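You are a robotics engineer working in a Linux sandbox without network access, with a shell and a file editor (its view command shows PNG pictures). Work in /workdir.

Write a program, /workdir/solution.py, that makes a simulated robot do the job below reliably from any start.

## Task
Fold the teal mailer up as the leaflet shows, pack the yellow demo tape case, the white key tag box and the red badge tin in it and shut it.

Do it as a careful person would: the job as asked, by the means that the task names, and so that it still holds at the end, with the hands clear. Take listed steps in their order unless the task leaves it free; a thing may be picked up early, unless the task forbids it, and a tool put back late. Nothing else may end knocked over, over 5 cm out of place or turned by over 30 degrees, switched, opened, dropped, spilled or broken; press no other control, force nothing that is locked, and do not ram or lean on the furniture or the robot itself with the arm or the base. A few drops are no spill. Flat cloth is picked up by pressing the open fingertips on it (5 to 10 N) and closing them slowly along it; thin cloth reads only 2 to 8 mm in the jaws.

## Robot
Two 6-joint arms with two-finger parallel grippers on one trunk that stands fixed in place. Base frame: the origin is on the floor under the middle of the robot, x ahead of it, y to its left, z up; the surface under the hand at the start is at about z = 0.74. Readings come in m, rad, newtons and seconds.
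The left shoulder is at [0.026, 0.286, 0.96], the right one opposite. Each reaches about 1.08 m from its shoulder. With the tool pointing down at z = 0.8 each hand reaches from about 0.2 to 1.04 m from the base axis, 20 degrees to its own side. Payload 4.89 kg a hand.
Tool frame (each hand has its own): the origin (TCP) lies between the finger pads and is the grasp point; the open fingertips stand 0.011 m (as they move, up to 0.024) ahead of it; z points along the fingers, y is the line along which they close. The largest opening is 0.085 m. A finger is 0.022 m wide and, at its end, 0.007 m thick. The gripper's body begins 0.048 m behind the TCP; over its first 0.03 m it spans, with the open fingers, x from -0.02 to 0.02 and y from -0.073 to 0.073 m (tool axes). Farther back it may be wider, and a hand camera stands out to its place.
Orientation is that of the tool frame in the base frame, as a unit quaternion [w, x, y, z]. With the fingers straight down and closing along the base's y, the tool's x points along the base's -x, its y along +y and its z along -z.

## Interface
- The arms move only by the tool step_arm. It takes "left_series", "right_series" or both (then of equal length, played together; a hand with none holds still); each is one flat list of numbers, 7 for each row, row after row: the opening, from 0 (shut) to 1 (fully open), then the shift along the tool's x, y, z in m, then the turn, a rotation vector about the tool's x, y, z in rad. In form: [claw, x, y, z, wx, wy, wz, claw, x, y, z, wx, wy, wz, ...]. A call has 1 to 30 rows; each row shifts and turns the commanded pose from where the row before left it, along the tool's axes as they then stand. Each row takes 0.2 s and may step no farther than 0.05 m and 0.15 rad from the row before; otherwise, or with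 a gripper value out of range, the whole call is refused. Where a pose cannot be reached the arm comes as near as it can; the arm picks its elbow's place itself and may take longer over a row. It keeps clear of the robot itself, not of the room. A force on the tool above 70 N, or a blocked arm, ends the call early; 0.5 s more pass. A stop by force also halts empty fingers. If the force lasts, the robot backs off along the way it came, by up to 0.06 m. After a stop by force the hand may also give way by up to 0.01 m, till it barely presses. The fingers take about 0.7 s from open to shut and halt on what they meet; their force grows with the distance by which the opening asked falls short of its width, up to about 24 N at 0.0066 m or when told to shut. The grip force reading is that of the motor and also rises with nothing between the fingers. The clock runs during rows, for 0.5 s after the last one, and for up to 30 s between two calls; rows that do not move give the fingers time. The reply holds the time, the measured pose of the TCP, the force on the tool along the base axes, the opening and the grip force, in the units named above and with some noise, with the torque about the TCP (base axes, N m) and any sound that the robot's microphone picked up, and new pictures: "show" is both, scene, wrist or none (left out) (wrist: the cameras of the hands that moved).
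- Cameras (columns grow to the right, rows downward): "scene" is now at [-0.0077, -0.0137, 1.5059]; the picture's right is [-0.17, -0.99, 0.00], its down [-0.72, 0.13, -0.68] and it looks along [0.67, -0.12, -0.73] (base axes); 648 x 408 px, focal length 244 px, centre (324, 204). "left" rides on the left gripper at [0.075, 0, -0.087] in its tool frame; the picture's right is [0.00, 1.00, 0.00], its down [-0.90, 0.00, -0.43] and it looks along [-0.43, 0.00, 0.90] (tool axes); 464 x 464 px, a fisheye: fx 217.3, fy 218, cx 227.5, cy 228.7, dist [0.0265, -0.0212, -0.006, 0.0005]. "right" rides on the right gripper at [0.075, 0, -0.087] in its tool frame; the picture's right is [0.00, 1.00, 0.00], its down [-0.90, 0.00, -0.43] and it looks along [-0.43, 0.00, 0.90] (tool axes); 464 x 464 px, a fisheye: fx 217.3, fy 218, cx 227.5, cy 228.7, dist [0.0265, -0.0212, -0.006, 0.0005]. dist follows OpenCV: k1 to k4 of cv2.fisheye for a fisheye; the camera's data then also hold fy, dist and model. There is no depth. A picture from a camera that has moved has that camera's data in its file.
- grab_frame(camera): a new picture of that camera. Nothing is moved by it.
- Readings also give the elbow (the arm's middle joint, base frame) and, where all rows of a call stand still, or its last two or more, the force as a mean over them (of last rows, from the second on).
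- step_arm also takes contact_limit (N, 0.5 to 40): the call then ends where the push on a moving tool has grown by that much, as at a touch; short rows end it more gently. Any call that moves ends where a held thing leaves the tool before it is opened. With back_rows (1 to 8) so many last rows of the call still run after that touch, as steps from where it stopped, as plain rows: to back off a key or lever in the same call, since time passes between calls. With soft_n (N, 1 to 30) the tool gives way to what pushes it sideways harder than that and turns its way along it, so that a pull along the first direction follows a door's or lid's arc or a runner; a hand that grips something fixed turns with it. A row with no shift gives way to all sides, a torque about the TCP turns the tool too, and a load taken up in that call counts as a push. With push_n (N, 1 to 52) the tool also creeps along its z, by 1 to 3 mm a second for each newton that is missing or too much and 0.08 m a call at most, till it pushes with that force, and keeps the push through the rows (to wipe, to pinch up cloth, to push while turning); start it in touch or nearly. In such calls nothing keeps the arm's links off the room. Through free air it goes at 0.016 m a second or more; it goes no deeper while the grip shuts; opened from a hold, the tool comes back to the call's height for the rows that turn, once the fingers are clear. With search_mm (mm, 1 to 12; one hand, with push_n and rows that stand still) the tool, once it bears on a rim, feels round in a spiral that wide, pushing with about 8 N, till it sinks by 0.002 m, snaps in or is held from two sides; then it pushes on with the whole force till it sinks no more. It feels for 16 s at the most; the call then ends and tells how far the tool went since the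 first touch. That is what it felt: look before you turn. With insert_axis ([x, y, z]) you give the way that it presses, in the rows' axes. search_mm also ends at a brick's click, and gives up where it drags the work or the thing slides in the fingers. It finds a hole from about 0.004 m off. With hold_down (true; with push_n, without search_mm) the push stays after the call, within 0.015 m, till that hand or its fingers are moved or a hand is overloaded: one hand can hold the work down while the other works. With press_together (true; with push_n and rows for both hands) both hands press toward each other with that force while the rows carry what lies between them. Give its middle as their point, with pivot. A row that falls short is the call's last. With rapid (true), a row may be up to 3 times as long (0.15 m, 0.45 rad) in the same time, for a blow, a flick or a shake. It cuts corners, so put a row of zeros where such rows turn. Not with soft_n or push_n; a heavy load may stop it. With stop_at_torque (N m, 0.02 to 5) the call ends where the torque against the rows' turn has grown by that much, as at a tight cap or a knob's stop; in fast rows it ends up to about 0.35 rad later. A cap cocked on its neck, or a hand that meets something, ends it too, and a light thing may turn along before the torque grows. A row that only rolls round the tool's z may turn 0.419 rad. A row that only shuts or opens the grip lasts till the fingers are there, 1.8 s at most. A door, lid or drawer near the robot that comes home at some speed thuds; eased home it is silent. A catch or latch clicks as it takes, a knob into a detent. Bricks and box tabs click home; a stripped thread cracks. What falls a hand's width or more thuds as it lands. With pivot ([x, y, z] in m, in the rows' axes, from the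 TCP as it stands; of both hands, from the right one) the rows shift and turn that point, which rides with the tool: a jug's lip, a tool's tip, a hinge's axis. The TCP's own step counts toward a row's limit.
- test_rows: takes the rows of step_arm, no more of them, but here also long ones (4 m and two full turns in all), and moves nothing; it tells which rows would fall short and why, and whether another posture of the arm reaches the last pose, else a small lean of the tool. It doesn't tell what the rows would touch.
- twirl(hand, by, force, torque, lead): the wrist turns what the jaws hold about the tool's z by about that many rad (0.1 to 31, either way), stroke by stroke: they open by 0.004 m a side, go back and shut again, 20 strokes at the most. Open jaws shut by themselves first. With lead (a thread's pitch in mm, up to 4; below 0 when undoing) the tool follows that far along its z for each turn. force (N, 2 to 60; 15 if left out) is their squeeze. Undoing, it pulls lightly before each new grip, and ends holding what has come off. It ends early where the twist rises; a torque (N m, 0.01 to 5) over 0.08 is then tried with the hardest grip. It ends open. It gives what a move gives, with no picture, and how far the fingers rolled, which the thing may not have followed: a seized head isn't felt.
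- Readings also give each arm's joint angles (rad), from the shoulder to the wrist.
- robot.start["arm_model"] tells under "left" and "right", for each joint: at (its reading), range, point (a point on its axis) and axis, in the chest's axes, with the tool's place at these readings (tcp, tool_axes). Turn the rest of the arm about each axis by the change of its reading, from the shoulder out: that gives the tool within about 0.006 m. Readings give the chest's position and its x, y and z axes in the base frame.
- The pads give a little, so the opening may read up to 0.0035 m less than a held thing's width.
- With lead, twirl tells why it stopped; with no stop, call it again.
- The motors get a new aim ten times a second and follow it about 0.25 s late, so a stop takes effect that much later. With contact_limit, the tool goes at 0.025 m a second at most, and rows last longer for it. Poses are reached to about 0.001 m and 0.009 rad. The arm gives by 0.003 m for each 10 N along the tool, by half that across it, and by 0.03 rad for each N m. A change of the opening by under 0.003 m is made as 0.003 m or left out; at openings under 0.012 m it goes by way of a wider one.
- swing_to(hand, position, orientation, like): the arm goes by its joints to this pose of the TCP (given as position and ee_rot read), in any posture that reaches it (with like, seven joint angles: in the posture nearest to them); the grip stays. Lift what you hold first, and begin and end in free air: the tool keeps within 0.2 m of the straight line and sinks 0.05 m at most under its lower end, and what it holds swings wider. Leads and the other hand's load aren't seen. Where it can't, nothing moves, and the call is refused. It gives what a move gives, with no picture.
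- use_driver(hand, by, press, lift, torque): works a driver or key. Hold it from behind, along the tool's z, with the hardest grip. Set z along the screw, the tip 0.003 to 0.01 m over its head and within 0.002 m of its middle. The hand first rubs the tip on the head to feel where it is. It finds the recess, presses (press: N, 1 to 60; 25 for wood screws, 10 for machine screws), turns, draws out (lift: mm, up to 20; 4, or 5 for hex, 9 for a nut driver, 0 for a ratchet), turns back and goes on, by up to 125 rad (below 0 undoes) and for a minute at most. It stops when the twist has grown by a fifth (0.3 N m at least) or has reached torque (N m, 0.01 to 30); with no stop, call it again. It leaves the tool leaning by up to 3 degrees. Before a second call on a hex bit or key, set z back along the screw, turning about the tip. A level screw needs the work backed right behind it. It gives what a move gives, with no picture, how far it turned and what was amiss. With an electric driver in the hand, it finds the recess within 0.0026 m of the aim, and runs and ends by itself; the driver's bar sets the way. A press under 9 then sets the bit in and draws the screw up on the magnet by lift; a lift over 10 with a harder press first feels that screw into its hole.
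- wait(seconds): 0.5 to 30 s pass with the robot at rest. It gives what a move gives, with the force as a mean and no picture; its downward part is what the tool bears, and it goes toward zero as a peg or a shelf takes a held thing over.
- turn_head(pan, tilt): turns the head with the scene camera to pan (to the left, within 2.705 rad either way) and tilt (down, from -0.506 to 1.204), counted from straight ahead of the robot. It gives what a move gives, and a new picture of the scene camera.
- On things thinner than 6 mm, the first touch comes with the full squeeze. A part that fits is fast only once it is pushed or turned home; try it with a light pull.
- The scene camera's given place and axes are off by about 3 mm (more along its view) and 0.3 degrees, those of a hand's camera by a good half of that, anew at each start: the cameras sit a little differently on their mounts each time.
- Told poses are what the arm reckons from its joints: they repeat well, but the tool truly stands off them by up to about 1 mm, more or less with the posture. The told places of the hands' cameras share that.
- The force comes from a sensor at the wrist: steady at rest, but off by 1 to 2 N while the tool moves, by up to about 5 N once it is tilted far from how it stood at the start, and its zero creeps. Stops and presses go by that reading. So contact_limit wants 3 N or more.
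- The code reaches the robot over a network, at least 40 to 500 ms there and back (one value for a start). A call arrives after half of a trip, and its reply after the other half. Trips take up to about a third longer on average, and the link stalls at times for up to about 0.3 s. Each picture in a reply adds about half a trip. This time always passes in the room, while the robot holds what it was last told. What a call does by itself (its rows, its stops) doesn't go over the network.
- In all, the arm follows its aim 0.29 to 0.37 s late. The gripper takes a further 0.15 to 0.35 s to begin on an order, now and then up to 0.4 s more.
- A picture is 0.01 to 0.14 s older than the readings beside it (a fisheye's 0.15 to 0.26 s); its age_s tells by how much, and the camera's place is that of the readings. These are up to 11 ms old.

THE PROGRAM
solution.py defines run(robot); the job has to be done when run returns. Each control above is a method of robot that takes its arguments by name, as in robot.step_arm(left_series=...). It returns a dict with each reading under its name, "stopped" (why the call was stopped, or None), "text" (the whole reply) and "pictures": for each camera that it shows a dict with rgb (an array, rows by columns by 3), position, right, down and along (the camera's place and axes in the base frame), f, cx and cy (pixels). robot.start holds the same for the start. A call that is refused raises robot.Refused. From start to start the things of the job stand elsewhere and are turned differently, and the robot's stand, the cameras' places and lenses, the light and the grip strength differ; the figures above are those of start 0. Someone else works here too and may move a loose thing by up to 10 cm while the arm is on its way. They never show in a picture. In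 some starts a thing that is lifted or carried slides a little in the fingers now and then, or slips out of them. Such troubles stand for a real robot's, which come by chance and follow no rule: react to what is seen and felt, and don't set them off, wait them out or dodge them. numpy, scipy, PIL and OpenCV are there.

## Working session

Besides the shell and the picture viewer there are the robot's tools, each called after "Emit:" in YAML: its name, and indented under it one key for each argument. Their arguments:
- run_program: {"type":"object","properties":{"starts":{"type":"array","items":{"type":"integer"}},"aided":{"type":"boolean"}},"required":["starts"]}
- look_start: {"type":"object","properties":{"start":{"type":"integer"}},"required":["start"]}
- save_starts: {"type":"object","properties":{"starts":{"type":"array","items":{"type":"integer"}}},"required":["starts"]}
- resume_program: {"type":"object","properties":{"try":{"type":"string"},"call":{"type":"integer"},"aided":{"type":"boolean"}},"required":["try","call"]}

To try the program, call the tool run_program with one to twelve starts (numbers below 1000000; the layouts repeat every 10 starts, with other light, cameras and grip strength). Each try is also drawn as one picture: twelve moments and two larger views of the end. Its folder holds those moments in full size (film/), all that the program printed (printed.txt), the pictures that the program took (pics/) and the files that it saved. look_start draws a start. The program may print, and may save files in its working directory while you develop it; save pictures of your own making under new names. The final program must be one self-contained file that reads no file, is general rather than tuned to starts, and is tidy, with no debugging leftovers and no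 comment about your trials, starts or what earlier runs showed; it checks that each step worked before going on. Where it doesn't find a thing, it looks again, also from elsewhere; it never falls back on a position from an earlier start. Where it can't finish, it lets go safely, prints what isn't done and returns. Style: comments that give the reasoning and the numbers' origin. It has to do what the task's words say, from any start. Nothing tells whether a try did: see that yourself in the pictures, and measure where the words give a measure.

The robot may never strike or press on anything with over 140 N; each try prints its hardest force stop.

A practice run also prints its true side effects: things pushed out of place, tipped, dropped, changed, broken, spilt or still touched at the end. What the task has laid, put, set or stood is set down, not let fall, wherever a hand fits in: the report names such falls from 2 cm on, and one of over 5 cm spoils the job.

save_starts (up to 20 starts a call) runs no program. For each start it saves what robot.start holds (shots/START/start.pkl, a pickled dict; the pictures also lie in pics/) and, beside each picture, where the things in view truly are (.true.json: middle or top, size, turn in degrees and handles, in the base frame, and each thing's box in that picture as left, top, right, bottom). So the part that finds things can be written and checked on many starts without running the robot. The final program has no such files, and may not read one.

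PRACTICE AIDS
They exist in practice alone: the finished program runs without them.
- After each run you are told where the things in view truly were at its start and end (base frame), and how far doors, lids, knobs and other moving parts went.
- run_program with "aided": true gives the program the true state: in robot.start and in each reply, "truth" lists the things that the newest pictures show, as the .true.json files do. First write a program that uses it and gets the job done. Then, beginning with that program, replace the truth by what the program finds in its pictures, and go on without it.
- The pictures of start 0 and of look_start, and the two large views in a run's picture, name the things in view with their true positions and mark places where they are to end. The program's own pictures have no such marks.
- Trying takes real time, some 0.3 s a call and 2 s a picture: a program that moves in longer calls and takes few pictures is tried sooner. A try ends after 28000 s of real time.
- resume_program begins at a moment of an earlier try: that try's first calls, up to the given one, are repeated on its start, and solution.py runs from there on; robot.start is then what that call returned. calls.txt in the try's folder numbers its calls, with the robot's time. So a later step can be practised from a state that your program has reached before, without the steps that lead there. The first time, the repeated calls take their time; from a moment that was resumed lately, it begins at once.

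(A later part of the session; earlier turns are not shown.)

Emit:
run_program:
  starts: [0,4,8]
  aided: true

```text
start 0: the program ran to its end; ended at 582 s after 311 calls; force stops 0; side effects: none; picture: runs/033_start0/film.png
truly, at the start (base frame, m): teal mailer middle [0.67, -0.254, 0.741], turned -77.0 degrees; yellow demo tape case middle [0.84, 0.075, 0.783], turned -90.0 degrees; teal mailer inside top [0.674, -0.253, 0.743], turned -77.0 degrees; white key tag box middle [0.648, 0.111, 0.757], turned -27.0 degrees; red badge tin middle [0.76, 0.075, 0.758], turned -90.0 degrees; order board middle [0.75, 0.075, 0.744], turned -90.0 degrees; teal mailer right front ear middle [0.605, -0.388, 0.741], turned to -0.0 degrees (shut 90.0, open 0.0); teal mailer right outer wall middle [0.699, -0.38, 0.741], turned to -0.0 degrees (shut 90.0, open 0.0); teal mailer left inner wall middle [0.624, -0.053, 0.741], turned to 0.0 degrees (shut 90.0, open 0.0); teal mailer front wall middle [0.578, -0.275, 0.741], turned to 0.0 degrees (shut 90.0, open 0.0); teal mailer right wall top middle [0.707, -0.418, 0.741], turned to 0.0 degrees (shut 90.0, open 0.0); teal mailer right inner wall middle [0.716, -0.455, 0.741], turned to 0.0 degrees (shut 90.0, open 0.0); teal mailer right back ear middle [0.787, -0.347, 0.741], turned to 0.0 degrees (shut 90.0, open 0.0); teal mailer left wall top middle [0.633, -0.09, 0.741], turned to 0.0 degrees (shut 90.0, open 0.0); teal mailer back wall middle [0.762, -0.233, 0.741], turned to -0.0 degrees (shut 90.0, open 0.0); yellow patch plug middle [0.862, 0.178, 0.754], turned -90.0 degrees
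truly, at the end (base frame, m): yellow demo tape case middle [0.66, -0.158, 0.777], turned -90.0 degrees; red badge tin middle [0.708, -0.159, 0.769], turned -90.0 degrees; teal mailer lid middle [0.689, -0.16, 0.813], turned to 89.1 degrees (shut 90.0, open 0.0); teal mailer tuck flap middle [0.632, -0.16, 0.782], turned to 90.5 degrees (shut 90.0, open 0.0); teal mailer left wall top middle [0.688, -0.069, 0.813], turned to 87.4 degrees (shut 90.0, open 0.0); teal mailer right wall top middle [0.688, -0.25, 0.813], turned to 89.7 degrees (shut 90.0, open 0.0); teal mailer front wall middle [0.628, -0.16, 0.777], turned to 89.2 degrees (shut 90.0, open 0.0); teal mailer left lid wing middle [0.689, -0.077, 0.787], turned to 89.1 degrees (shut 90.0, open 0.0); teal mailer right lid wing middle [0.689, -0.242, 0.787], turned to 89.1 degrees (shut 90.0, open 0.0); teal mailer left inner wall middle [0.688, -0.073, 0.778], turned to 92.0 degrees (shut 90.0, open 0.0); teal mailer right inner wall middle [0.688, -0.246, 0.778], turned to 89.8 degrees (shut 90.0, open 0.0); teal mailer back wall middle [0.747, -0.16, 0.777], turned to 90.2 degrees (shut 90.0, open 0.0); teal mailer left outer wall middle [0.688, -0.066, 0.777], turned to 89.6 degrees (shut 90.0, open 0.0); teal mailer right outer wall middle [0.688, -0.253, 0.777], turned to 89.6 degrees (shut 90.0, open 0.0); order board middle [0.75, 0.075, 0.744], turned -90.0 degrees; yellow patch plug middle [0.862, 0.178, 0.754], turned -90.0 degrees
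truly, parts that move: teal mailer right front ear turns from 90 (shut) to 0 (open) degrees: -0 at the start, -26 to 147.1 on the way, 89.5 at the end; teal mailer right outer wall turns from 90 (shut) to 0 (open) degrees: -0 at the start, -0 to 90.3 on the way, 89.6 at the end; teal mailer left inner wall turns from 90 (shut) to 0 (open) degrees: 0 at the start, 0 to 101 on the way, 92 at the end; teal mailer front wall turns from 90 (shut) to 0 (open) degrees: 0 at the start, -2.4 to 147.5 on the way, 89.2 at the end; teal mailer right wall top turns from 90 (shut) to 0 (open) degrees: 0 at the start, -1.1 to 99.6 on the way, 89.7 at the end; teal mailer right inner wall turns from 90 (shut) to 0 (open) degrees: 0 at the start, 0 to 110.3 on the way, 89.8 at the end; teal mailer right back ear turns from 90 (shut) to 0 (open) degrees: 0 at the start, -35.1 to 147.2 on the way, 89.5 at the end; teal mailer left wall top turns from 90 (shut) to 0 (open) degrees: 0 at the start, -0.9 to 95.3 on the way, 87.4 at the end

start 4: the program ran to its end; ended at 706 s after 317 calls; force stops 1, the hardest at 77 N; side effects: red badge tin was let fall 3 cm into its place; picture: runs/033_start4/film.png
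truly, at the start (base frame, m): teal mailer middle [0.774, -0.175, 0.741], turned -131.0 degrees; yellow demo tape case middle [0.89, 0.125, 0.783], turned -90.0 degrees; teal mailer inside top [0.777, -0.177, 0.743], turned -131.0 degrees; white key tag box middle [0.689, 0.08, 0.757], turned -114.0 degrees; red badge tin middle [0.81, 0.125, 0.758], turned -90.0 degrees; teal mailer right inner wall middle [0.638, -0.329, 0.741], turned to 0.0 degrees (shut 90.0, open 0.0); teal mailer right wall top middle [0.663, -0.301, 0.741], turned to 0.0 degrees (shut 90.0, open 0.0); teal mailer right outer wall middle [0.689, -0.271, 0.741], turned to -0.0 degrees (shut 90.0, open 0.0); teal mailer right back ear middle [0.767, -0.323, 0.741], turned to 0.0 degrees (shut 90.0, open 0.0); teal mailer right front ear middle [0.628, -0.2, 0.741], turned to -0.0 degrees (shut 90.0, open 0.0); teal mailer right lid wing middle [0.843, -0.38, 0.741], turned to 0.0 degrees (shut 90.0, open 0.0); teal mailer back wall middle [0.846, -0.237, 0.741], turned to -0.0 degrees (shut 90.0, open 0.0); teal mailer front wall middle [0.704, -0.112, 0.741], turned to 0.0 degrees (shut 90.0, open 0.0); teal mailer lid middle [0.915, -0.299, 0.741], turned to -0.0 degrees (shut 90.0, open 0.0); order board middle [0.8, 0.125, 0.744], turned -90.0 degrees; teal mailer left back ear middle [0.921, -0.149, 0.741], turned to 0.0 degrees (shut 90.0, open 0.0)
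truly, at the end (base frame, m): teal mailer middle [0.731, -0.181, 0.741], turned -100.0 degrees; yellow demo tape case middle [0.696, -0.17, 0.777], turned -100.0 degrees; white key tag box middle [0.685, 0.106, 0.757], turned -89.0 degrees; red badge tin middle [0.69, -0.047, 0.767], turned -149.0 degrees; teal mailer tuck flap middle [0.672, -0.171, 0.88], turned to 52.1 degrees (shut 90.0, open 0.0); teal mailer left lid wing middle [0.767, -0.078, 0.853], turned to -9.4 degrees (shut 90.0, open 0.0); teal mailer lid middle [0.746, -0.184, 0.85], turned to 49.8 degrees (shut 90.0, open 0.0); teal mailer left wall top middle [0.747, -0.093, 0.812], turned to 94.7 degrees (shut 90.0, open 0.0); teal mailer front wall middle [0.673, -0.171, 0.777], turned to 90.1 degrees (shut 90.0, open 0.0); teal mailer left inner wall middle [0.746, -0.096, 0.777], turned to 84.7 degrees (shut 90.0, open 0.0); teal mailer left outer wall middle [0.747, -0.089, 0.777], turned to 89.6 degrees (shut 90.0, open 0.0); teal mailer right wall top middle [0.716, -0.27, 0.812], turned to 93.7 degrees (shut 90.0, open 0.0); teal mailer right lid wing middle [0.73, -0.291, 0.853], turned to -9.4 degrees (shut 90.0, open 0.0); teal mailer back wall middle [0.789, -0.191, 0.777], turned to 90.1 degrees (shut 90.0, open 0.0); teal mailer right inner wall middle [0.717, -0.267, 0.777], turned to 85.7 degrees (shut 90.0, open 0.0); teal mailer right outer wall middle [0.715, -0.274, 0.777], turned to 89.6 degrees (shut 90.0, open 0.0)
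truly, parts that move: teal mailer right inner wall turns from 90 (shut) to 0 (open) degrees: 0 at the start, 0 to 108.2 on the way, 85.7 at the end; teal mailer right wall top turns from 90 (shut) to 0 (open) degrees: 0 at the start, -1.2 to 99.6 on the way, 93.7 at the end; teal mailer right outer wall turns from 90 (shut) to 0 (open) degrees: -0 at the start, -0 to 90.3 on the way, 89.6 at the end; teal mailer right back ear turns from 90 (shut) to 0 (open) degrees: 0 at the start, -29.6 to 149.7 on the way, 89.5 at the end; teal mailer right front ear turns from 90 (shut) to 0 (open) degrees: -0 at the start, -20 to 146.6 on the way, 89.5 at the end; teal mailer right lid wing turns from 90 (shut) to 0 (open) degrees: 0 at the start, -23.7 to 3.8 on the way, -9.4 at the end; teal mailer back wall turns from 90 (shut) to 0 (open) degrees: -0 at the start, -1.3 to 148.7 on the way, 90.1 at the end; teal mailer front wall turns from 90 (shut) to 0 (open) degrees: 0 at the start, -2.4 to 145.2 on the way, 90.1 at the end

start 8: the program ran to its end; ended at 621 s after 313 calls; force stops 2, the hardest at 80 N; side effects: tape mailer lid is still touched; tape mailer flap is still touched; picture: runs/033_start8/film.png
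truly, at the start (base frame, m): teal mailer middle [0.663, -0.054, 0.741], turned -106.0 degrees; yellow demo tape case middle [0.79, 0.275, 0.783], turned -90.0 degrees; teal mailer inside top [0.667, -0.055, 0.743], turned -106.0 degrees; white key tag box middle [0.599, 0.318, 0.757], turned -57.0 degrees; red badge tin middle [0.71, 0.275, 0.758], turned -90.0 degrees; teal mailer right front ear middle [0.541, -0.139, 0.741], turned to -0.0 degrees (shut 90.0, open 0.0); yellow patch plug middle [0.812, 0.378, 0.754], turned -90.0 degrees; order board middle [0.7, 0.275, 0.744], turned -90.0 degrees; green patch plug middle [0.812, 0.418, 0.754], turned -90.0 degrees; red patch plug middle [0.812, 0.458, 0.754], turned -90.0 degrees; teal mailer right outer wall middle [0.627, -0.178, 0.741], turned to -0.0 degrees (shut 90.0, open 0.0); teal mailer front wall middle [0.573, -0.027, 0.741], turned to 0.0 degrees (shut 90.0, open 0.0); teal mailer right wall top middle [0.617, -0.215, 0.741], turned to 0.0 degrees (shut 90.0, open 0.0); blue patch plug middle [0.812, 0.498, 0.754], turned -90.0 degrees; teal mailer right inner wall middle [0.606, -0.252, 0.741], turned to 0.0 degrees (shut 90.0, open 0.0); orange patch plug middle [0.812, 0.538, 0.754], turned -90.0 degrees
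truly, at the end (base frame, m): teal mailer middle [0.662, 0.086, 0.741], turned -178.0 degrees; yellow demo tape case middle [0.633, 0.118, 0.778], turned -175.0 degrees; teal mailer inside top [0.662, 0.082, 0.743], turned -178.0 degrees; white key tag box middle [0.66, 0.063, 0.751], turned -175.0 degrees; red badge tin middle [0.659, 0.065, 0.769], turned -174.0 degrees; teal mailer tuck flap middle [0.664, 0.047, 0.947], turned to 53.8 degrees (shut 90.0, open 0.0); teal mailer lid middle [0.665, 0.023, 0.87], turned to -0.4 degrees (shut 90.0, open 0.0); teal mailer right lid wing middle [0.578, 0.046, 0.871], turned to 81.7 degrees (shut 90.0, open 0.0); teal mailer left lid wing middle [0.746, 0.053, 0.871], turned to 89.8 degrees (shut 90.0, open 0.0); teal mailer right wall top middle [0.572, 0.082, 0.813], turned to 85.3 degrees (shut 90.0, open 0.0); teal mailer back wall middle [0.665, 0.026, 0.777], turned to 88.7 degrees (shut 90.0, open 0.0); teal mailer left inner wall middle [0.761, 0.09, 0.812], turned to 73.9 degrees (shut 90.0, open 0.0); teal mailer right inner wall middle [0.576, 0.082, 0.778], turned to 94.1 degrees (shut 90.0, open 0.0); teal mailer front wall middle [0.66, 0.144, 0.777], turned to 90.8 degrees (shut 90.0, open 0.0); teal mailer right outer wall middle [0.569, 0.082, 0.777], turned to 89.6 degrees (shut 90.0, open 0.0); order board middle [0.7, 0.275, 0.744], turned -90.0 degrees
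truly, parts that move: teal mailer right front ear turns from 90 (shut) to 0 (open) degrees: -0 at the start, -27.9 to 147.8 on the way, 89.5 at the end; teal mailer right outer wall turns from 90 (shut) to 0 (open) degrees: -0 at the start, -0 to 90.3 on the way, 89.6 at the end; teal mailer front wall turns from 90 (shut) to 0 (open) degrees: 0 at the start, -2.4 to 148.5 on the way, 90.8 at the end; teal mailer right wall top turns from 90 (shut) to 0 (open) degrees: 0 at the start, -1.1 to 95.7 on the way, 85.3 at the end; teal mailer right inner wall turns from 90 (shut) to 0 (open) degrees: 0 at the start, 0 to 109.9 on the way, 94.1 at the end; teal mailer right back ear turns from 90 (shut) to 0 (open) degrees: 0 at the start, -32.1 to 147.5 on the way, 89.5 at the end; teal mailer left back ear turns from 90 (shut) to 0 (open) degrees: 0 at the start, -32.1 to 148.6 on the way, 88 at the end; teal mailer left wall top turns from 90 (shut) to 0 (open) degrees: 0 at the start, -1 to 92.3 on the way, 38.7 at the end
```

```bash
cd /workdir; cut -c1-200 runs/033_start4/log.txt | tail -150
```

```text
#151 l [-32.8 -59.3  46.6] F [1.7 0.1 2.8] gap 2.8 
   #154  Bwall 88, Fwall 90, LBear 90, LFear 90, Lin 90, Lwing 1, Lout 90, Ltop 89, RBear 88, RFear 86, box [-0. -1.  2.] yaw -90.0 tilt 0
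#155 r [229.4 -51.  -22.3] F [-2.3 -1.1  0.7] 
#156 r [ 98.1   1.  129.8] F [-1.5 -1.3  0. ] 
#157 r [ 50.2   1.1 111.7] F [-1.3 -1.   0.3] 
#158 r [77.7  0.7 91.3] F [-2.  -0.6  1.5] gap 68.3 
#159 r [65.2  1.4 62.7] F [-0.4 -1.1  1.1] gap 68.1 
#160 r [67.9  1.  38.2] F [-2.   0.7  0.9] gap 55.7 
   #161  Bwall 88, Rin 26, Rout 90, Rtop 100, box [ 1. -0.  2.] yaw -90.0 tilt 0
#162 r [79.7  0.9 15.2] F [-0.6  0.   2.2] gap 32.4 
   #163  Bwall 88, Rin 59, Rout 90, Rtop 100, box [0. 0. 2.] yaw -90.0 tilt 0
#164 r [88.7  0.9 19.3] F [-1.  -0.2  1.3] gap 14.0 
#165 r [89.4  0.9 19. ] F [ 1.4 -0.   0.7] gap 9.2 
   #166  Bwall 88, Rin 108, Rout 90, Rtop 72, box [-1.  0.  2.] yaw -90.0 tilt 0
#167 r [88.5  1.1 19.1] F [-0.6 -0.1 -0.3] gap 40.5 
   #168  Bwall 88, Rin 101, Rout 90, Rtop 79, box [ 1. -0.  2.] yaw -90.0 tilt 0
#169 r [88.4  0.4 91.9] F [-0.4  0.6 -0.3] gap 40.5 
#170 r [86.6  0.8 88.1] F [-0.7 -0.3 -0.8] 
#171 r [86.7  0.9 75.3] F [-0.3 -0.5  0.7] heard: click, click ; stopped in row 9 (right hand): the force on the tool changed by as much as was asked; the commanded pose now lies on the row's l
#172 hold right [86.5  1.1 73.1] [-2.6 -5.7 20. ] 
   #173  Bwall 89, Rin 86, Rout 90, Rtop 95, box [0. 0. 2.] yaw -90.0 tilt 0
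#174 release right [87.3  0.7 86.9] [-1.3  0.  -0.7] 
#175 r [ 88.2   0.6 109.6] F [-1.  -0.5 -0.6] 
   #176  Bwall 89, Rin 86, Rout 90, Rtop 94, box [0. 0. 2.] yaw -90.0 tilt 0
#177 r [260.  -20.2 161. ] F [-1.3 -0.5 -0.7] 
#178 l [-137.1    7.8   46.8] F [1.5 0.2 1.2] gap 2.8 
   #180  box [0. 0. 2.] yaw -90.0 tilt 0
#181 l [-33.2 -58.1  47.7] F [ 1.6 -0.   1.3] gap 34.0 
#182 l [-52.2 -58.  114.7] F [1.7 0.5 0.6] gap 34.0 
   drift left [1.1 1.1 2.3]
#183 l [-246.9  206.1  109.4] F [1.2 0.5 1.7] gap 40.7 
   drift left [0.6 0.2 2.5]
#184 l [-233.4  205.2   60.5] F [ 0.9 -0.1  2. ] gap 40.7 
#185 l [-233.2  205.4   60. ] F [ 1.  -0.2  1.9] gap 17.3 
#186 l [-233.2  205.3   60.4] F [ 0.6 -0.3  1.8] gap 16.8 
   drift left [0.6 0.6 3.5]
#187 l [-233.4  205.6  102.7] F [1.6 0.1 0.8] gap 16.8 
   #189  box [0. 0. 1.] yaw -90.0 tilt 0
    yellow demo tape case [-234.  205.   86.] 0 tilt 0
#190 l [ -1.  -26.5 151.9] F [1.6 0.2 1.4] gap 16.8 
   #192  box [0. 0. 1.] yaw -90.0 tilt 0
    yellow demo tape case [ -2. -27. 135.] 0 tilt 0
#193 l [ -1.9 -27.2  60. ] F [1.4 0.9 1.4] gap 16.8 
#194 l [ -1.6 -27.1  54.4] F [1.6 0.3 2.7] gap 16.8 stopped in row 5 (left hand): the force on the tool changed by as much as was asked; the commanded pose now lies on the row's line, as far along as 
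#195 l [ -1.8 -27.4  53.8] F [ 1.3 -0.   2. ] gap 26.0 
#196 l [-20.2 -26.7 122.2] F [1.4 0.8 1.2] gap 26.0 
   #198  box [0. 0. 1.] yaw -90.0 tilt 0
    yellow demo tape case [ -3. -28.  37.] 0 tilt 0
#199 l [-193.7   -8.2  106.8] F [ 0.4 -0.   1.7] gap 85.1 
#200 l [-187.8    3.7   12.2] F [0.6 0.7 2.3] gap 85.1 
#201 l [-187.5    4.1   12.4] F [1.1 0.5 1.2] gap 74.3 
#202 l [-187.     5.1    3.9] F [ 1.3 -0.1  2.3] gap 72.9 
#203 l [-187.2    5.3   43.8] F [ 0.7 -0.1  0.9] gap 72.9 
   #205  box [0. 0. 1.] yaw -90.0 tilt 0
    white key tag box [-188.    3.   57.] -24 tilt 0
#206 l [-158.9    5.1  101.9] F [ 0.2 -0.1  1. ] gap 28.1 heard: thud ; stopped in row 7 (left hand): the held thing left the tool; the commanded pose is now the measured one
   #208  box [0. 0. 1.] yaw -90.0 tilt 0
    white key tag box [-215.    0.   17.] 1 tilt 0
#209 l [-42.4  24.6  64.7] F [0.9 0.4 1.6] stops so far: 1, the hardest at 77 N ; stopped in row 14 (left hand): the force on the tool passed its limit at 77 N (the readings are from after the 
#210 l [-30.4  24.8  44.7] F [0.4 0.6 1.3] stops so far: 1, the hardest at 77 N ; stopped in row 15 (left hand): the force on the tool changed by as much as was asked; the commanded pose now li
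#211 l [-30.8  23.9  53.2] F [0.  0.5 1.1] gap 82.8 stops so far: 1, the hardest at 77 N
#212 l [-31.5   9.7 149.7] F [ 0.6 -0.2  1. ] gap 82.8 stops so far: 1, the hardest at 77 N
   #214  box [119.  12.   1.] yaw -92.0 tilt 0
    white key tag box [-215.    0.   17.] 1 tilt 0
#215 l [-234.9  111.8  107. ] F [ 1.1 -0.1  0.8] gap 78.9 stops so far: 1, the hardest at 77 N
#216 l [-233.5  125.7   11.4] F [ 0.7 -0.   0.8] gap 78.9 stops so far: 1, the hardest at 77 N
#217 l [-233.8  125.6   11.2] F [1.5 1.2 0.3] gap 54.1 stops so far: 1, the hardest at 77 N
#218 l [-233.8  126.1    7.8] F [1.4 0.8 0.9] gap 54.1 stops so far: 1, the hardest at 77 N
#219 l [-233.8  126.1   48.5] F [ 0.6  0.8 -0.2] gap 54.1 stops so far: 1, the hardest at 77 N
   #221  box [119.  12.   1.] yaw -92.0 tilt 0
    red badge tin [-233.  125.   59.] 0 tilt 0
#222 l [ -0.3  10.9 118.4] F [0.1 0.5 0.6] gap 54.1 stops so far: 1, the hardest at 77 N
   #224  box [119.  12.   1.] yaw -92.0 tilt 0
    red badge tin [  0.  10. 129.] 0 tilt 0
#225 l [ 5.  23.5 47.8] F [ 1.9 -2.  10.1] gap 80.0 stops so far: 1, the hardest at 77 N ; stopped in row 8 (left hand): the held thing left the tool; the commanded pose is now the measured one
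#226 l [ 5.1 23.8 49.9] F [ 1.1 -1.7 11.3] gap 78.9 stops so far: 1, the hardest at 77 N ; stopped in row 5 (left hand): the force on the tool changed by as much as was asked; the commanded pose now l
#227 l [ 4.7 23.5 54. ] F [ 1.3 -1.6 10.9] gap 80.0 stops so far: 1, the hardest at 77 N
#228 l [ 4.1 16.7 93. ] F [0.4 0.2 0.4] gap 63.7 stops so far: 1, the hardest at 77 N ; stopped in row 4 (left hand): the held thing left the tool; the commanded pose is now the measured one
   #230  box [122.  14.   1.] yaw -92.0 tilt 0
    red badge tin [-27.  17.  27.] -32 tilt 86
#231 l [-200.4  -20.3  169.7] F [0.6 0.7 0.4] stops so far: 1, the hardest at 77 N
#232 r [ 90.1 -42.5  97.3] F [-0.5 -0.2  0.2] gap 28.1 stops so far: 1, the hardest at 77 N
#233 r [ 90.2 -33.   72.9] F [  1.1 -22.3  55.2] gap 34.0 stops so far: 1, the hardest at 77 N
#234 r [ 90.  -32.1  74.5] F [  2.3 -20.   57.3] gap 9.2 stops so far: 1, the hardest at 77 N
   #235  box [122.  17.   1.] yaw -93.0 tilt 0
#236 l [-126.1   81.8  120. ] F [3.3 0.7 4.2] stops so far: 1, the hardest at 77 N
#237 l [-125.5   48.6  111.5] F [3.7 0.2 5.1] stops so far: 1, the hardest at 77 N
   #238  Lwing 1, lid 0, box [122.  18.   1.] yaw -93.0 tilt 0
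#239 l [-44.2  28.9 113.7] F [ 3.5 -0.4  3.7] stops so far: 1, the hardest at 77 N
   #240  Lwing 1, lid 0, box [122.  18.   1.] yaw -93.0 tilt 0
#241 l [-220.4  -20.6  150. ] F [4.1 1.1 3.7] stops so far: 1, the hardest at 77 N
   #243  Lwing 1, lid 0, box [122.  20.   1.] yaw -93.0 tilt 0
#244 r [ 90.  -29.1  52.2] F [-1.6  0.1  7.9] gap 62.1 stops so far: 1, the hardest at 77 N
#245 r [220.4 -49.8 149.5] F [-0.9  0.3 -0.6] gap 26.0 stops so far: 1, the hardest at 77 N
#246 l [-90.1 -43.2  98.2] F [1.9 0.5 0.9] gap 28.1 stops so far: 1, the hardest at 77 N
#247 l [-90.  -30.1  50. ] F [ 1.  -0.   2.4] gap 28.1 stops so far: 1, the hardest at 77 N
#248 l [-90.1 -30.   49.7] F [0.9 0.2 2.3] stops so far: 1, the hardest at 77 N
   #249  box [122.  21.   1.] yaw -93.0 tilt 0
#250 r [125.5  83.8 117.9] F [-3.2 -0.9  0.7] stops so far: 1, the hardest at 77 N
#251 r [127.   49.7 112.5] F [-2.8  0.3  5.7] stops so far: 1, the hardest at 77 N
   #252  lid 12, Rwing 4, box [120.  31.   1.] yaw -84.0 tilt 0
#253 r [ 46.1  30.5 113.9] F [-0.6 -0.6  6.9] stops so far: 1, the hardest at 77 N
   #254  lid 1, Rwing 2, box [ 45. -15.   2.] yaw -81.0 tilt 0
#255 r [219.7 -19.8 149.4] F [-3.  -0.2  0.4] stops so far: 1, the hardest at 77 N
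   #257  lid 0, Rwing -1, box [ 57. -16.   1.] yaw -90.0 tilt 0
#258 r [ 39.1  60.  290.8] F [-0.3  0.2 -1.1] gap 38.0 stops so far: 1, the hardest at 77 N
#259 r [ 39.7  60.2 227.5] F [-0.9 -0.6  0.1] gap 40.7 stops so far: 1, the hardest at 77 N
#260 r [ 39.5  60.1 228.1] F [-1.3 -0.3  1.3] gap 2.8 stops so far: 1, the hardest at 77 N
   #261  lid -3, flap 2, box [57. -6.  2.] yaw -90.0 tilt 0
   drift right [-0.4  0.7 -2.5]
#262 r [ 39.6  18.3 192.2] F [-0.2  0.6  2.4] gap 2.8 stops so far: 1, the hardest at 77 N
   #263  lid 16, flap 62, box [57. 36.  3.] yaw -90.0 tilt 1
   drift right [ 0.2  1.6 -2.9]
#264 r [ 40.2  33.6 216.7] F [-0.9  1.   1. ] gap 2.8 stops so far: 1, the hardest at 77 N
   drift right [-0.8  1.5 -2.3]
#265 r [ 39.2  33.5 217.2] F [-0.9 -0.1 -0.5] gap 29.9 stops so far: 1, the hardest at 77 N
   drift right [-0.7  1.4 -2.7]
#266 r [ 39.3  -3.9 261.3] F [-0.6  0.1 -0.5] gap 29.9 stops so far: 1, the hardest at 77 N
   #267  lid 5, flap 30, box [57. 25.  1.] yaw -90.0 tilt 0
#268 l [-89.6 -30.4  50.3] F [ 0.4 -0.   1.5] gap 26.0 stops so far: 1, the hardest at 77 N
#269 l [-219.5  -50.8  149.5] F [ 1.8 -0.6  1.6] gap 26.0 stops so far: 1, the hardest at 77 N
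   drift right [-0.9  2.1 -3.3]
#270 r [ -0.9  57.1 248.2] F [-0.9  0.  -0.3] gap 38.9 stops so far: 1, the hardest at 77 N
#271 r [ -0.5  28.6 187.6] F [-0.4 -0.9  3.4] gap 60.5 stops so far: 1, the hardest at 77 N
   #273  Lwing 1, lid 18, Rwing -1, flap 64, box [57. 25.  1.] yaw -90.0 tilt 0
   drift right [ 0.3  1.6 -2.4]
#274 r [  0.3  24.2 159.9] F [-1.1  0.2  1.5] gap 44.9 stops so far: 1, the hardest at 77 N
   #276  Lwing 1, lid 22, Rwing -1, flap 95, box [57. 25.  1.] yaw -90.0 tilt 0
#277 r [  0.2  -0.1 137.5] F [ 1.2 -0.1  2.3] gap 48.3 stops so far: 1, the hardest at 77 N
   #279  Lwing 1, lid 41, Rwing -1, flap 84, box [57. 25.  1.] yaw -90.0 tilt 0
#280 r [  0.4 -18.2 110.1] F [-0.9 -0.1  2.7] gap 52.0 stops so far: 1, the hardest at 77 N
   #282  Lwing -6, lid 59, Rwing -6, flap 77, box [57. 25.  1.] yaw -90.0 tilt 0
#283 r [  0.5 -23.2  92.3] F [-1.6  0.2  2.4] gap 52.4 stops so far: 1, the hardest at 77 N
   #285  Lwing -12, lid 69, Rwing -12, flap 75, box [57. 26.  2.] yaw -90.0 tilt 0
   drift right [ 0.2  0.9 -2.5]
#286 r [  0.2 -34.3  85.6] F [0.  1.2 2.2] gap 79.1 stops so far: 1, the hardest at 77 N
   #288  Lwing -11, lid 69, Rwing -11, flap 65
#289 r [  0.1 -34.1  68.6] F [-3.6  0.6  5.2] gap 79.6 stops so far: 1, the hardest at 77 N
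   #291  Lwing -24, lid 86, Rwing -24, flap 48
   drift right [-0.   1.4 -2.1]
#292 r [ -0.  -34.1 136.8] F [-0.7  0.1  0.1] gap 78.4 stops so far: 1, the hardest at 77 N
   #294  Lwing -10, lid 50, Rwing -10, flap 50, box [57. 25.  2.] yaw -89.0 tilt 0
#295 r [ -0.3 -39.3  88.4] F [-1.4 -0.5  0.9] stops so far: 1, the hardest at 77 N
#296 r [  0.5 -39.   66.5] F [-0.5  0.   0.5] stops so far: 1, the hardest at 77 N
   #298  Lwing -15, lid 74, Rwing -16, flap 65
   #300  Lwing -15, lid 74, Rwing -16, flap 65
#301 r [  0.6 -39.4  83.2] F [-1.  -0.6 -0.5] stops so far: 1, the hardest at 77 N
#302 r [ -0.1 -38.6 168. ] F [-0.8  0.7 -0.4] stops so far: 1, the hardest at 77 N
   #304  Lwing -9, lid 50, Rwing -9, flap 52, box [72. 46.  1.] yaw -100.0 tilt 0
   #306  Lwing -9, lid 50, Rwing -9, flap 52, box [72. 46.  1.] yaw -100.0 tilt 0
```

View /workdir/runs/033_start0/film.png

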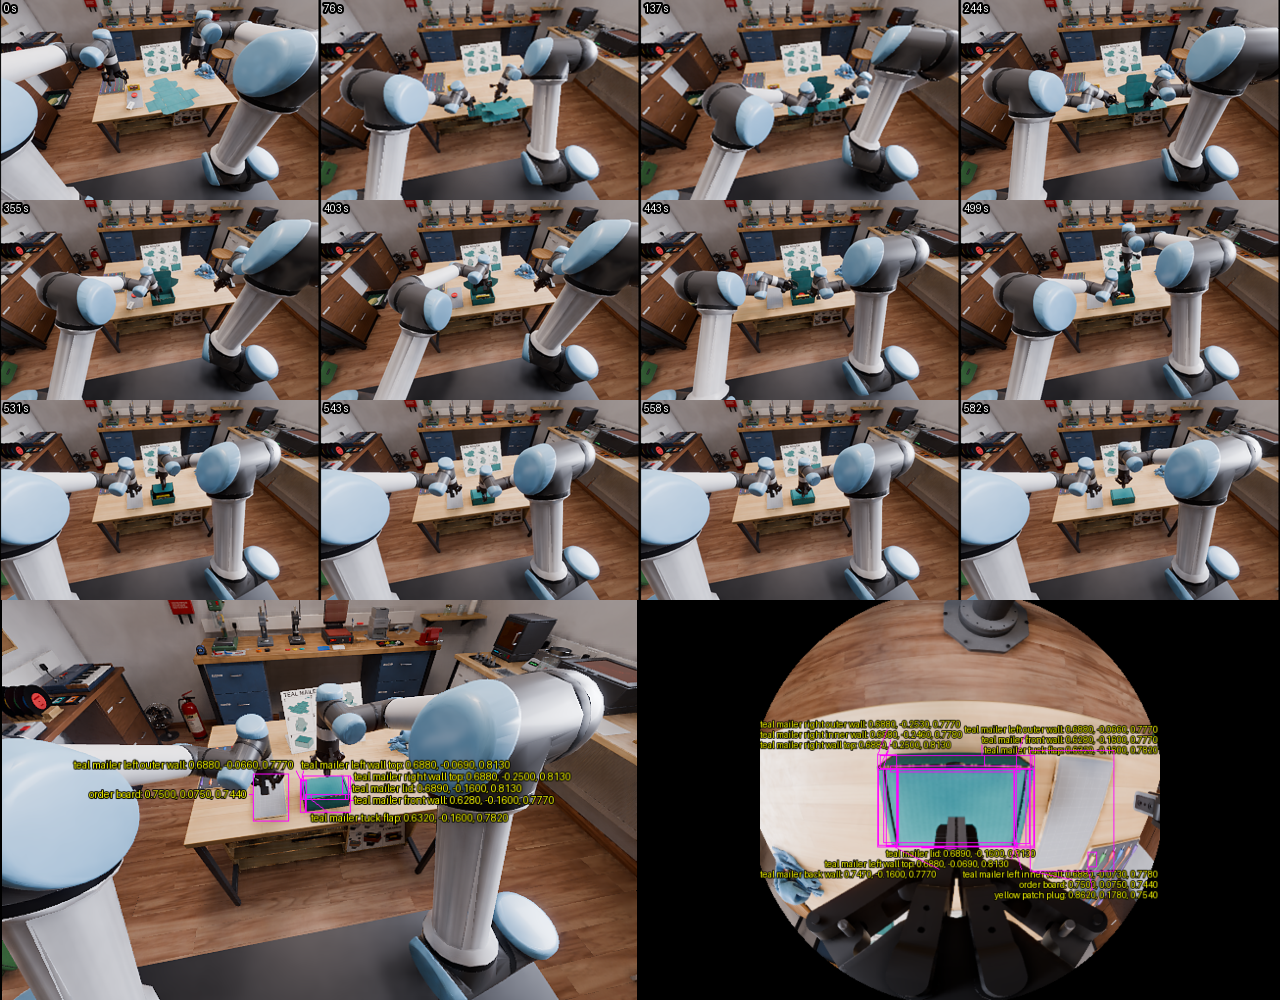

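```bash
cd /workdir && cut -c1-170 runs/033_start8/log.txt | sed 's/stops so far.*//' | grep -v drift | sed -n '75,190p'
```

```text
#102 l [-214.2    0.2  110.1] F [-1.6  1.6 -1.4] 
#103 r [ 33.1 -79.4  47.5] F [-0.1  1.1  0.1] gap 2.7 
   #106  Bwall 80, Fwall 90, LFear 87, Lwing 1, Ltop -1, lid 1, RBear 87, RFear 87, Rtop -1, box [-0.  0.  2.] yaw -90.0 tilt 0
#107 l [-118.8  150.5  140.8] F [-1.8  1.2 -0.9] 
#108 l [-118.7  100.5  140.2] F [-2.   1.6 -2. ] 
#109 l [-119.1   59.   140.2] F [-1.9  1.9 -0.7] 
   #112  Bwall 92, Fwall 90, LBear 87, LFear 87, Lwing 4, lid 2, RBear 87, RFear 87, flap 1, box [-0. -1.  2.] yaw -90.0 tilt 0
#113 l [-119.    79.3  140.1] F [-0.7  1.9 -1.5] 
#114 l [-219.     0.   140.6] F [-2.   1.9 -1.7] 
   #117  Bwall 86, Fwall 90, LBear 87, LFear 87, Lwing 2, lid 1, RBear 87, RFear 87, Rtop -1, box [0. 0. 2.] yaw -90.0 tilt 0
#118 l [-230.4  -50.9  -23.6] F [-2.   1.8 -2.6] 
#119 l [-98.5  -0.5 128.4] F [-2.1  1.5 -2.3] 
#120 l [-51.2  -0.5 111.3] F [-2.9  1.3 -0.6] 
#121 l [-77.6  -0.1  90.6] F [-1.8  0.8  1.5] gap 68.0 
#122 l [-65.2   0.1  61.1] F [-0.4 -0.2  1.2] gap 68.0 
#123 l [-68.6  -0.2  37.3] F [0.3 0.3 1.8] gap 56.5 
   #124  Bwall 84, Lin 38, Lout 90, Ltop 89, box [-1.  0.  2.] yaw -90.0 tilt 0
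#125 l [-80.4   0.3  14.1] F [ 0.4 -0.2  1.4] gap 32.8 
   #126  Bwall 85, Lin 66, Lout 90, Ltop 92, box [0. 0. 2.] yaw -90.0 tilt 0
#127 l [-89.5  -0.   18.1] F [ 0.8 -0.1 -0.5] gap 13.7 
#128 l [-90.1   0.1  18.1] F [-3.1  1.1 -0.9] gap 9.2 
   #129  Bwall 84, Lin 110, Lout 90, Ltop 70, box [0. 0. 3.] yaw -90.0 tilt 1
#130 l [-89.1   0.1  18.7] F [-0.2  0.8  0. ] gap 40.3 
   #131  Bwall 84, Lin 110, Lout 90, Ltop 69, box [0. 0. 2.] yaw -90.0 tilt 0
#132 l [-89.   -0.4  91.5] F [-0.2  0.2  0.1] gap 40.3 
#133 l [-87.1  -0.2  87.2] F [-0.3  0.4  0.4] 
#134 l [-87.1  -0.2  75.4] F [-0.8  0.9  0.8] stopped in row 9 (left hand): the force on the tool changed by as much as was asked; the commanded pose now lies on the row'
#135 hold left [-87.1  -0.2  74.8] [-1.1 -2.7 20.7] 
   #136  Bwall 84, Lin 109, Lout 90, Ltop 70, box [0. 0. 1.] yaw -90.0 tilt 0
#137 release left [-87.2  -0.1  88.6] [-0.6 -0.2  0.7] 
#138 l [-89.4   0.1 109.8] F [-0.4  0.2 -0.2] 
   #139  Lin 109, Lout 90, Ltop 69, box [0. 0. 2.] yaw -90.0 tilt 0
#140 l [-220.1  -20.4  140.5] F [-0.1  0.6 -0.8] 
#141 r [ 33.2 -59.2  48. ] F [ 0.5  0.6 -0.1] gap 34.0 
#142 r [219.3 -19.9 141.4] F [-0.4  0.8  0.8] gap 34.0 
#143 l [-33.5 -60.4  45.8] F [-1.   0.4  0.4] gap 42.8 
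#144 l [-33.3 -59.4  46. ] F [-0.7  0.2  0.2] gap 2.7 
   #147  Bwall 84, Fwall 90, LBear 90, LFear 90, Lin 109, Lwing 1, Lout 90, Ltop 69, RBear 86, RFear 87, Rin 1, box [-0. -1.  2.] yaw -90.0 tilt 0
#148 r [229.3 -51.5 -22.8] F [ 0.2  1.2 -0.6] 
#149 r [ 99.7  -0.5 130.4] F [ 1.5  1.9 -0.5] 
#150 r [ 51.6  -0.  112.8] F [1.7 1.  1. ] 
#151 r [78.5 -0.4 92.5] F [0.6 0.6 1.2] gap 68.9 
#152 r [65.3  0.4 63. ] F [0.1 0.6 1.9] gap 68.9 
#153 r [68.  -0.1 39.1] F [0.7 0.3 2.6] gap 56.1 
   #154  Bwall 85, Rin 33, Rout 90, Rtop 93, box [0. 0. 2.] yaw -90.0 tilt 0
#155 r [79.7  0.  14.9] F [-1.4  0.7  1.3] gap 32.8 
   #156  Bwall 85, Rin 63, Rout 90, Rtop 96, box [0. 0. 2.] yaw -90.0 tilt 0
#157 r [88.8 -0.2 19.4] F [-3.7 -0.9  0.4] gap 14.1 
#158 r [89.6 -0.  19.5] F [ 1.   0.3 -0.5] gap 9.2 
   #159  Bwall 85, Rin 110, Rout 90, Rtop 70, box [0. 0. 2.] yaw -90.0 tilt 1
#160 r [89.5 -0.  20. ] F [0.6 0.4 0.1] gap 40.3 
   #161  Bwall 85, Rin 105, Rout 90, Rtop 74, box [-1.  0.  2.] yaw -90.0 tilt 0
#162 r [89.6  0.3 92.6] F [0.5 0.4 0.3] gap 40.3 
#163 r [87.4 -0.  88.6] F [0.9 0.4 0.7] 
#164 r [87.5  0.4 74.9] F [0.4 0.3 1.7] heard: click, click ; stopped in row 9 (right hand): the force on the tool changed by as much as was asked; the commanded pose now
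#165 hold right [87.2  0.7 73.7] [-1.1 -4.2 19.6] 
   #166  Rin 94, Rout 90, Rtop 87, box [-1.  0.  1.] yaw -90.0 tilt 0
#167 release right [88.   0.4 88.3] [0.  0.4 0.1] 
#168 r [ 89.3  -0.2 109.9] F [0.3 0.6 0.3] 
   #169  Rin 93, Rout 90, Rtop 87, box [0. 0. 2.] yaw -90.0 tilt 0
#170 r [259.7 -19.6 159.6] F [-0.2  0.4 -0.2] 
#171 l [-136.7  108.1   46. ] F [ 0.1 -0.2 -0.4] gap 2.7 
   #173  box [0. 1. 2.] yaw -90.0 tilt 0
#174 l [-33.9 -58.8  45.8] F [ 0.   0.2 -0.2] gap 34.0 
#175 l [-53.6 -58.7 113.3] F [-1.   0.6 -0.2] gap 34.0 
#176 l [-248.9  103.4  106.5] F [-0.6 -0.1  0.3] gap 40.7 
#177 l [-235.1  103.6   58.2] F [-1.   0.2 -0.4] gap 40.7 
#178 l [-234.6  103.7   58.4] F [-0.2  0.4  0.2] gap 16.8 
#179 l [-234.6  103.7   58.7] F [-0.4  0.3  0.1] gap 16.8 
#180 l [-234.8  103.8   99.2] F [-0.4  0.3 -0.8] gap 16.8 
   #182  box [0. 0. 1.] yaw -90.0 tilt 0
    yellow demo tape case [-234.  104.   84.] 0 tilt 0
#183 l [  0.2 -26.3 151.9] F [-1.2  0.6 -1. ] gap 16.8 
   #185  box [0. 0. 1.] yaw -90.0 tilt 0
    yellow demo tape case [ -0. -27. 137.] 0 tilt 0
#186 l [ -0.3 -27.   59.3] F [-0.7  0.2 -0.8] gap 16.8 
#187 l [ -1.3 -26.8  52.7] F [ 0.3  0.7 -0.3] gap 16.8 stopped in row 6 (left hand): the force on the tool changed by as much as was asked; the commanded pose now lies on
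#188 l [ -1.2 -26.8  52.9] F [ 0.   0.5 -0.5] gap 26.0 
#189 l [-20.6 -27.1 119.4] F [-0.2  1.4 -0.6] gap 26.0 
   #191  box [0. 0. 1.] yaw -90.0 tilt 0
    yellow demo tape case [ -1. -27.  37.] 0 tilt 0
#192 l [-269.7  -98.9  107.4] F [0.1 0.6 0.2] gap 85.3 
#193 l [-277.   -87.4   12.7] F [ 0.2 -0.2  0.6] gap 85.3 
#194 l [-276.3  -87.1   12.5] F [-0.7  0.3  1. ] gap 74.3 
#195 l [-277.   -86.1    4.3] F [-0.7  0.   3.5] gap 72.5 
#196 l [-277.   -86.3   44. ] F [ 0.   0.8 -0.3] gap 72.5 
   #198  box [0. 0. 1.] yaw -90.0 tilt 0
    white key tag box [-276.  -87.   57.] 33 tilt 0
#199 l [ 0.6 10.8 98.1] F [-0.2  0.6  0.4] gap 72.5 
   #201  box [0. 0. 1.] yaw -90.0 tilt 0
    white key tag box [  1.  10. 111.] 0 tilt 0
#202 l [ 0.9 22.8  6.4] F [0.2 0.2 0.2] gap 72.5 
#203 l [ 0.5 22.9  4.6] F [ 0.1 -0.1  0.9] gap 72.5 stopped in row 3 (left hand): the force on the tool changed by as much as was asked; the commanded pose now lies on th
#204 l [ 0.5 21.2 13.8] F [-0.4  0.3  0.9] gap 83.2 
#205 l [  0.8   7.6 109.9] F [-0.2  1.  -0.1] gap 83.2 
   #207  box [0. 0. 1.] yaw -90.0 tilt 0
    white key tag box [ 1. 22. 11.] 0 tilt 0
#208 l [-234.3   10.6  107.6] F [0.3 0.6 0.6] gap 78.3 
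#209 l [-234.1   24.3   11.9] F [-0.2  1.   0.7] gap 78.3 
#210 l [-234.    25.2   11.6] F [-0.5  0.1  0.2] gap 54.4 
#211 l [-233.9   25.6    8.1] F [-0.4  0.1  1.2] gap 54.0 
#212 l [-233.9   24.9   49.3] F [-0.2  0.2 -0.3] gap 54.0 
   #214  box [0. 0. 1.] yaw -90.0 tilt 0
    red badge tin [-233.   24.   59.] 0 tilt 0
#215 l [  0.5  10.7 119.2] F [ 0.2  0.6 -0.4] gap 54.0 
   #217  box [0. 0. 1.] yaw -90.0 tilt 0
    red badge tin [  1.   9. 129.] 0 tilt 0
#218 l [ 0.6 22.9 27.1] F [ 0.5  0.2 -0.1] gap 54.0 
#219 l [ 0.4 22.8 19.3] F [0.7 0.2 1.2] gap 54.0 stopped in row 6 (left hand): the force on the tool changed by as much as was asked; the commanded pose now lies on the r
#220 l [ 0.3 22.9 23. ] F [0.7 0.5 0.2] gap 63.6 
#221 l [  0.3   9.6 119.6] F [-0.3  0.5  0.1] gap 63.6 
   #223  box [0. 0. 1.] yaw -90.0 tilt 0
    red badge tin [ 1. 21. 29.] 0 tilt 0
#224 l [-200.1  -19.9  169.3] F [ 0.1  0.3 -0.2] 
#225 r [ 89.8 -43.2  98.3] F [0.8 0.2 0.9] gap 27.9 
#226 r [ 89.3 -29.8  49.7] F [1.2 0.4 1.1] gap 27.9 
```

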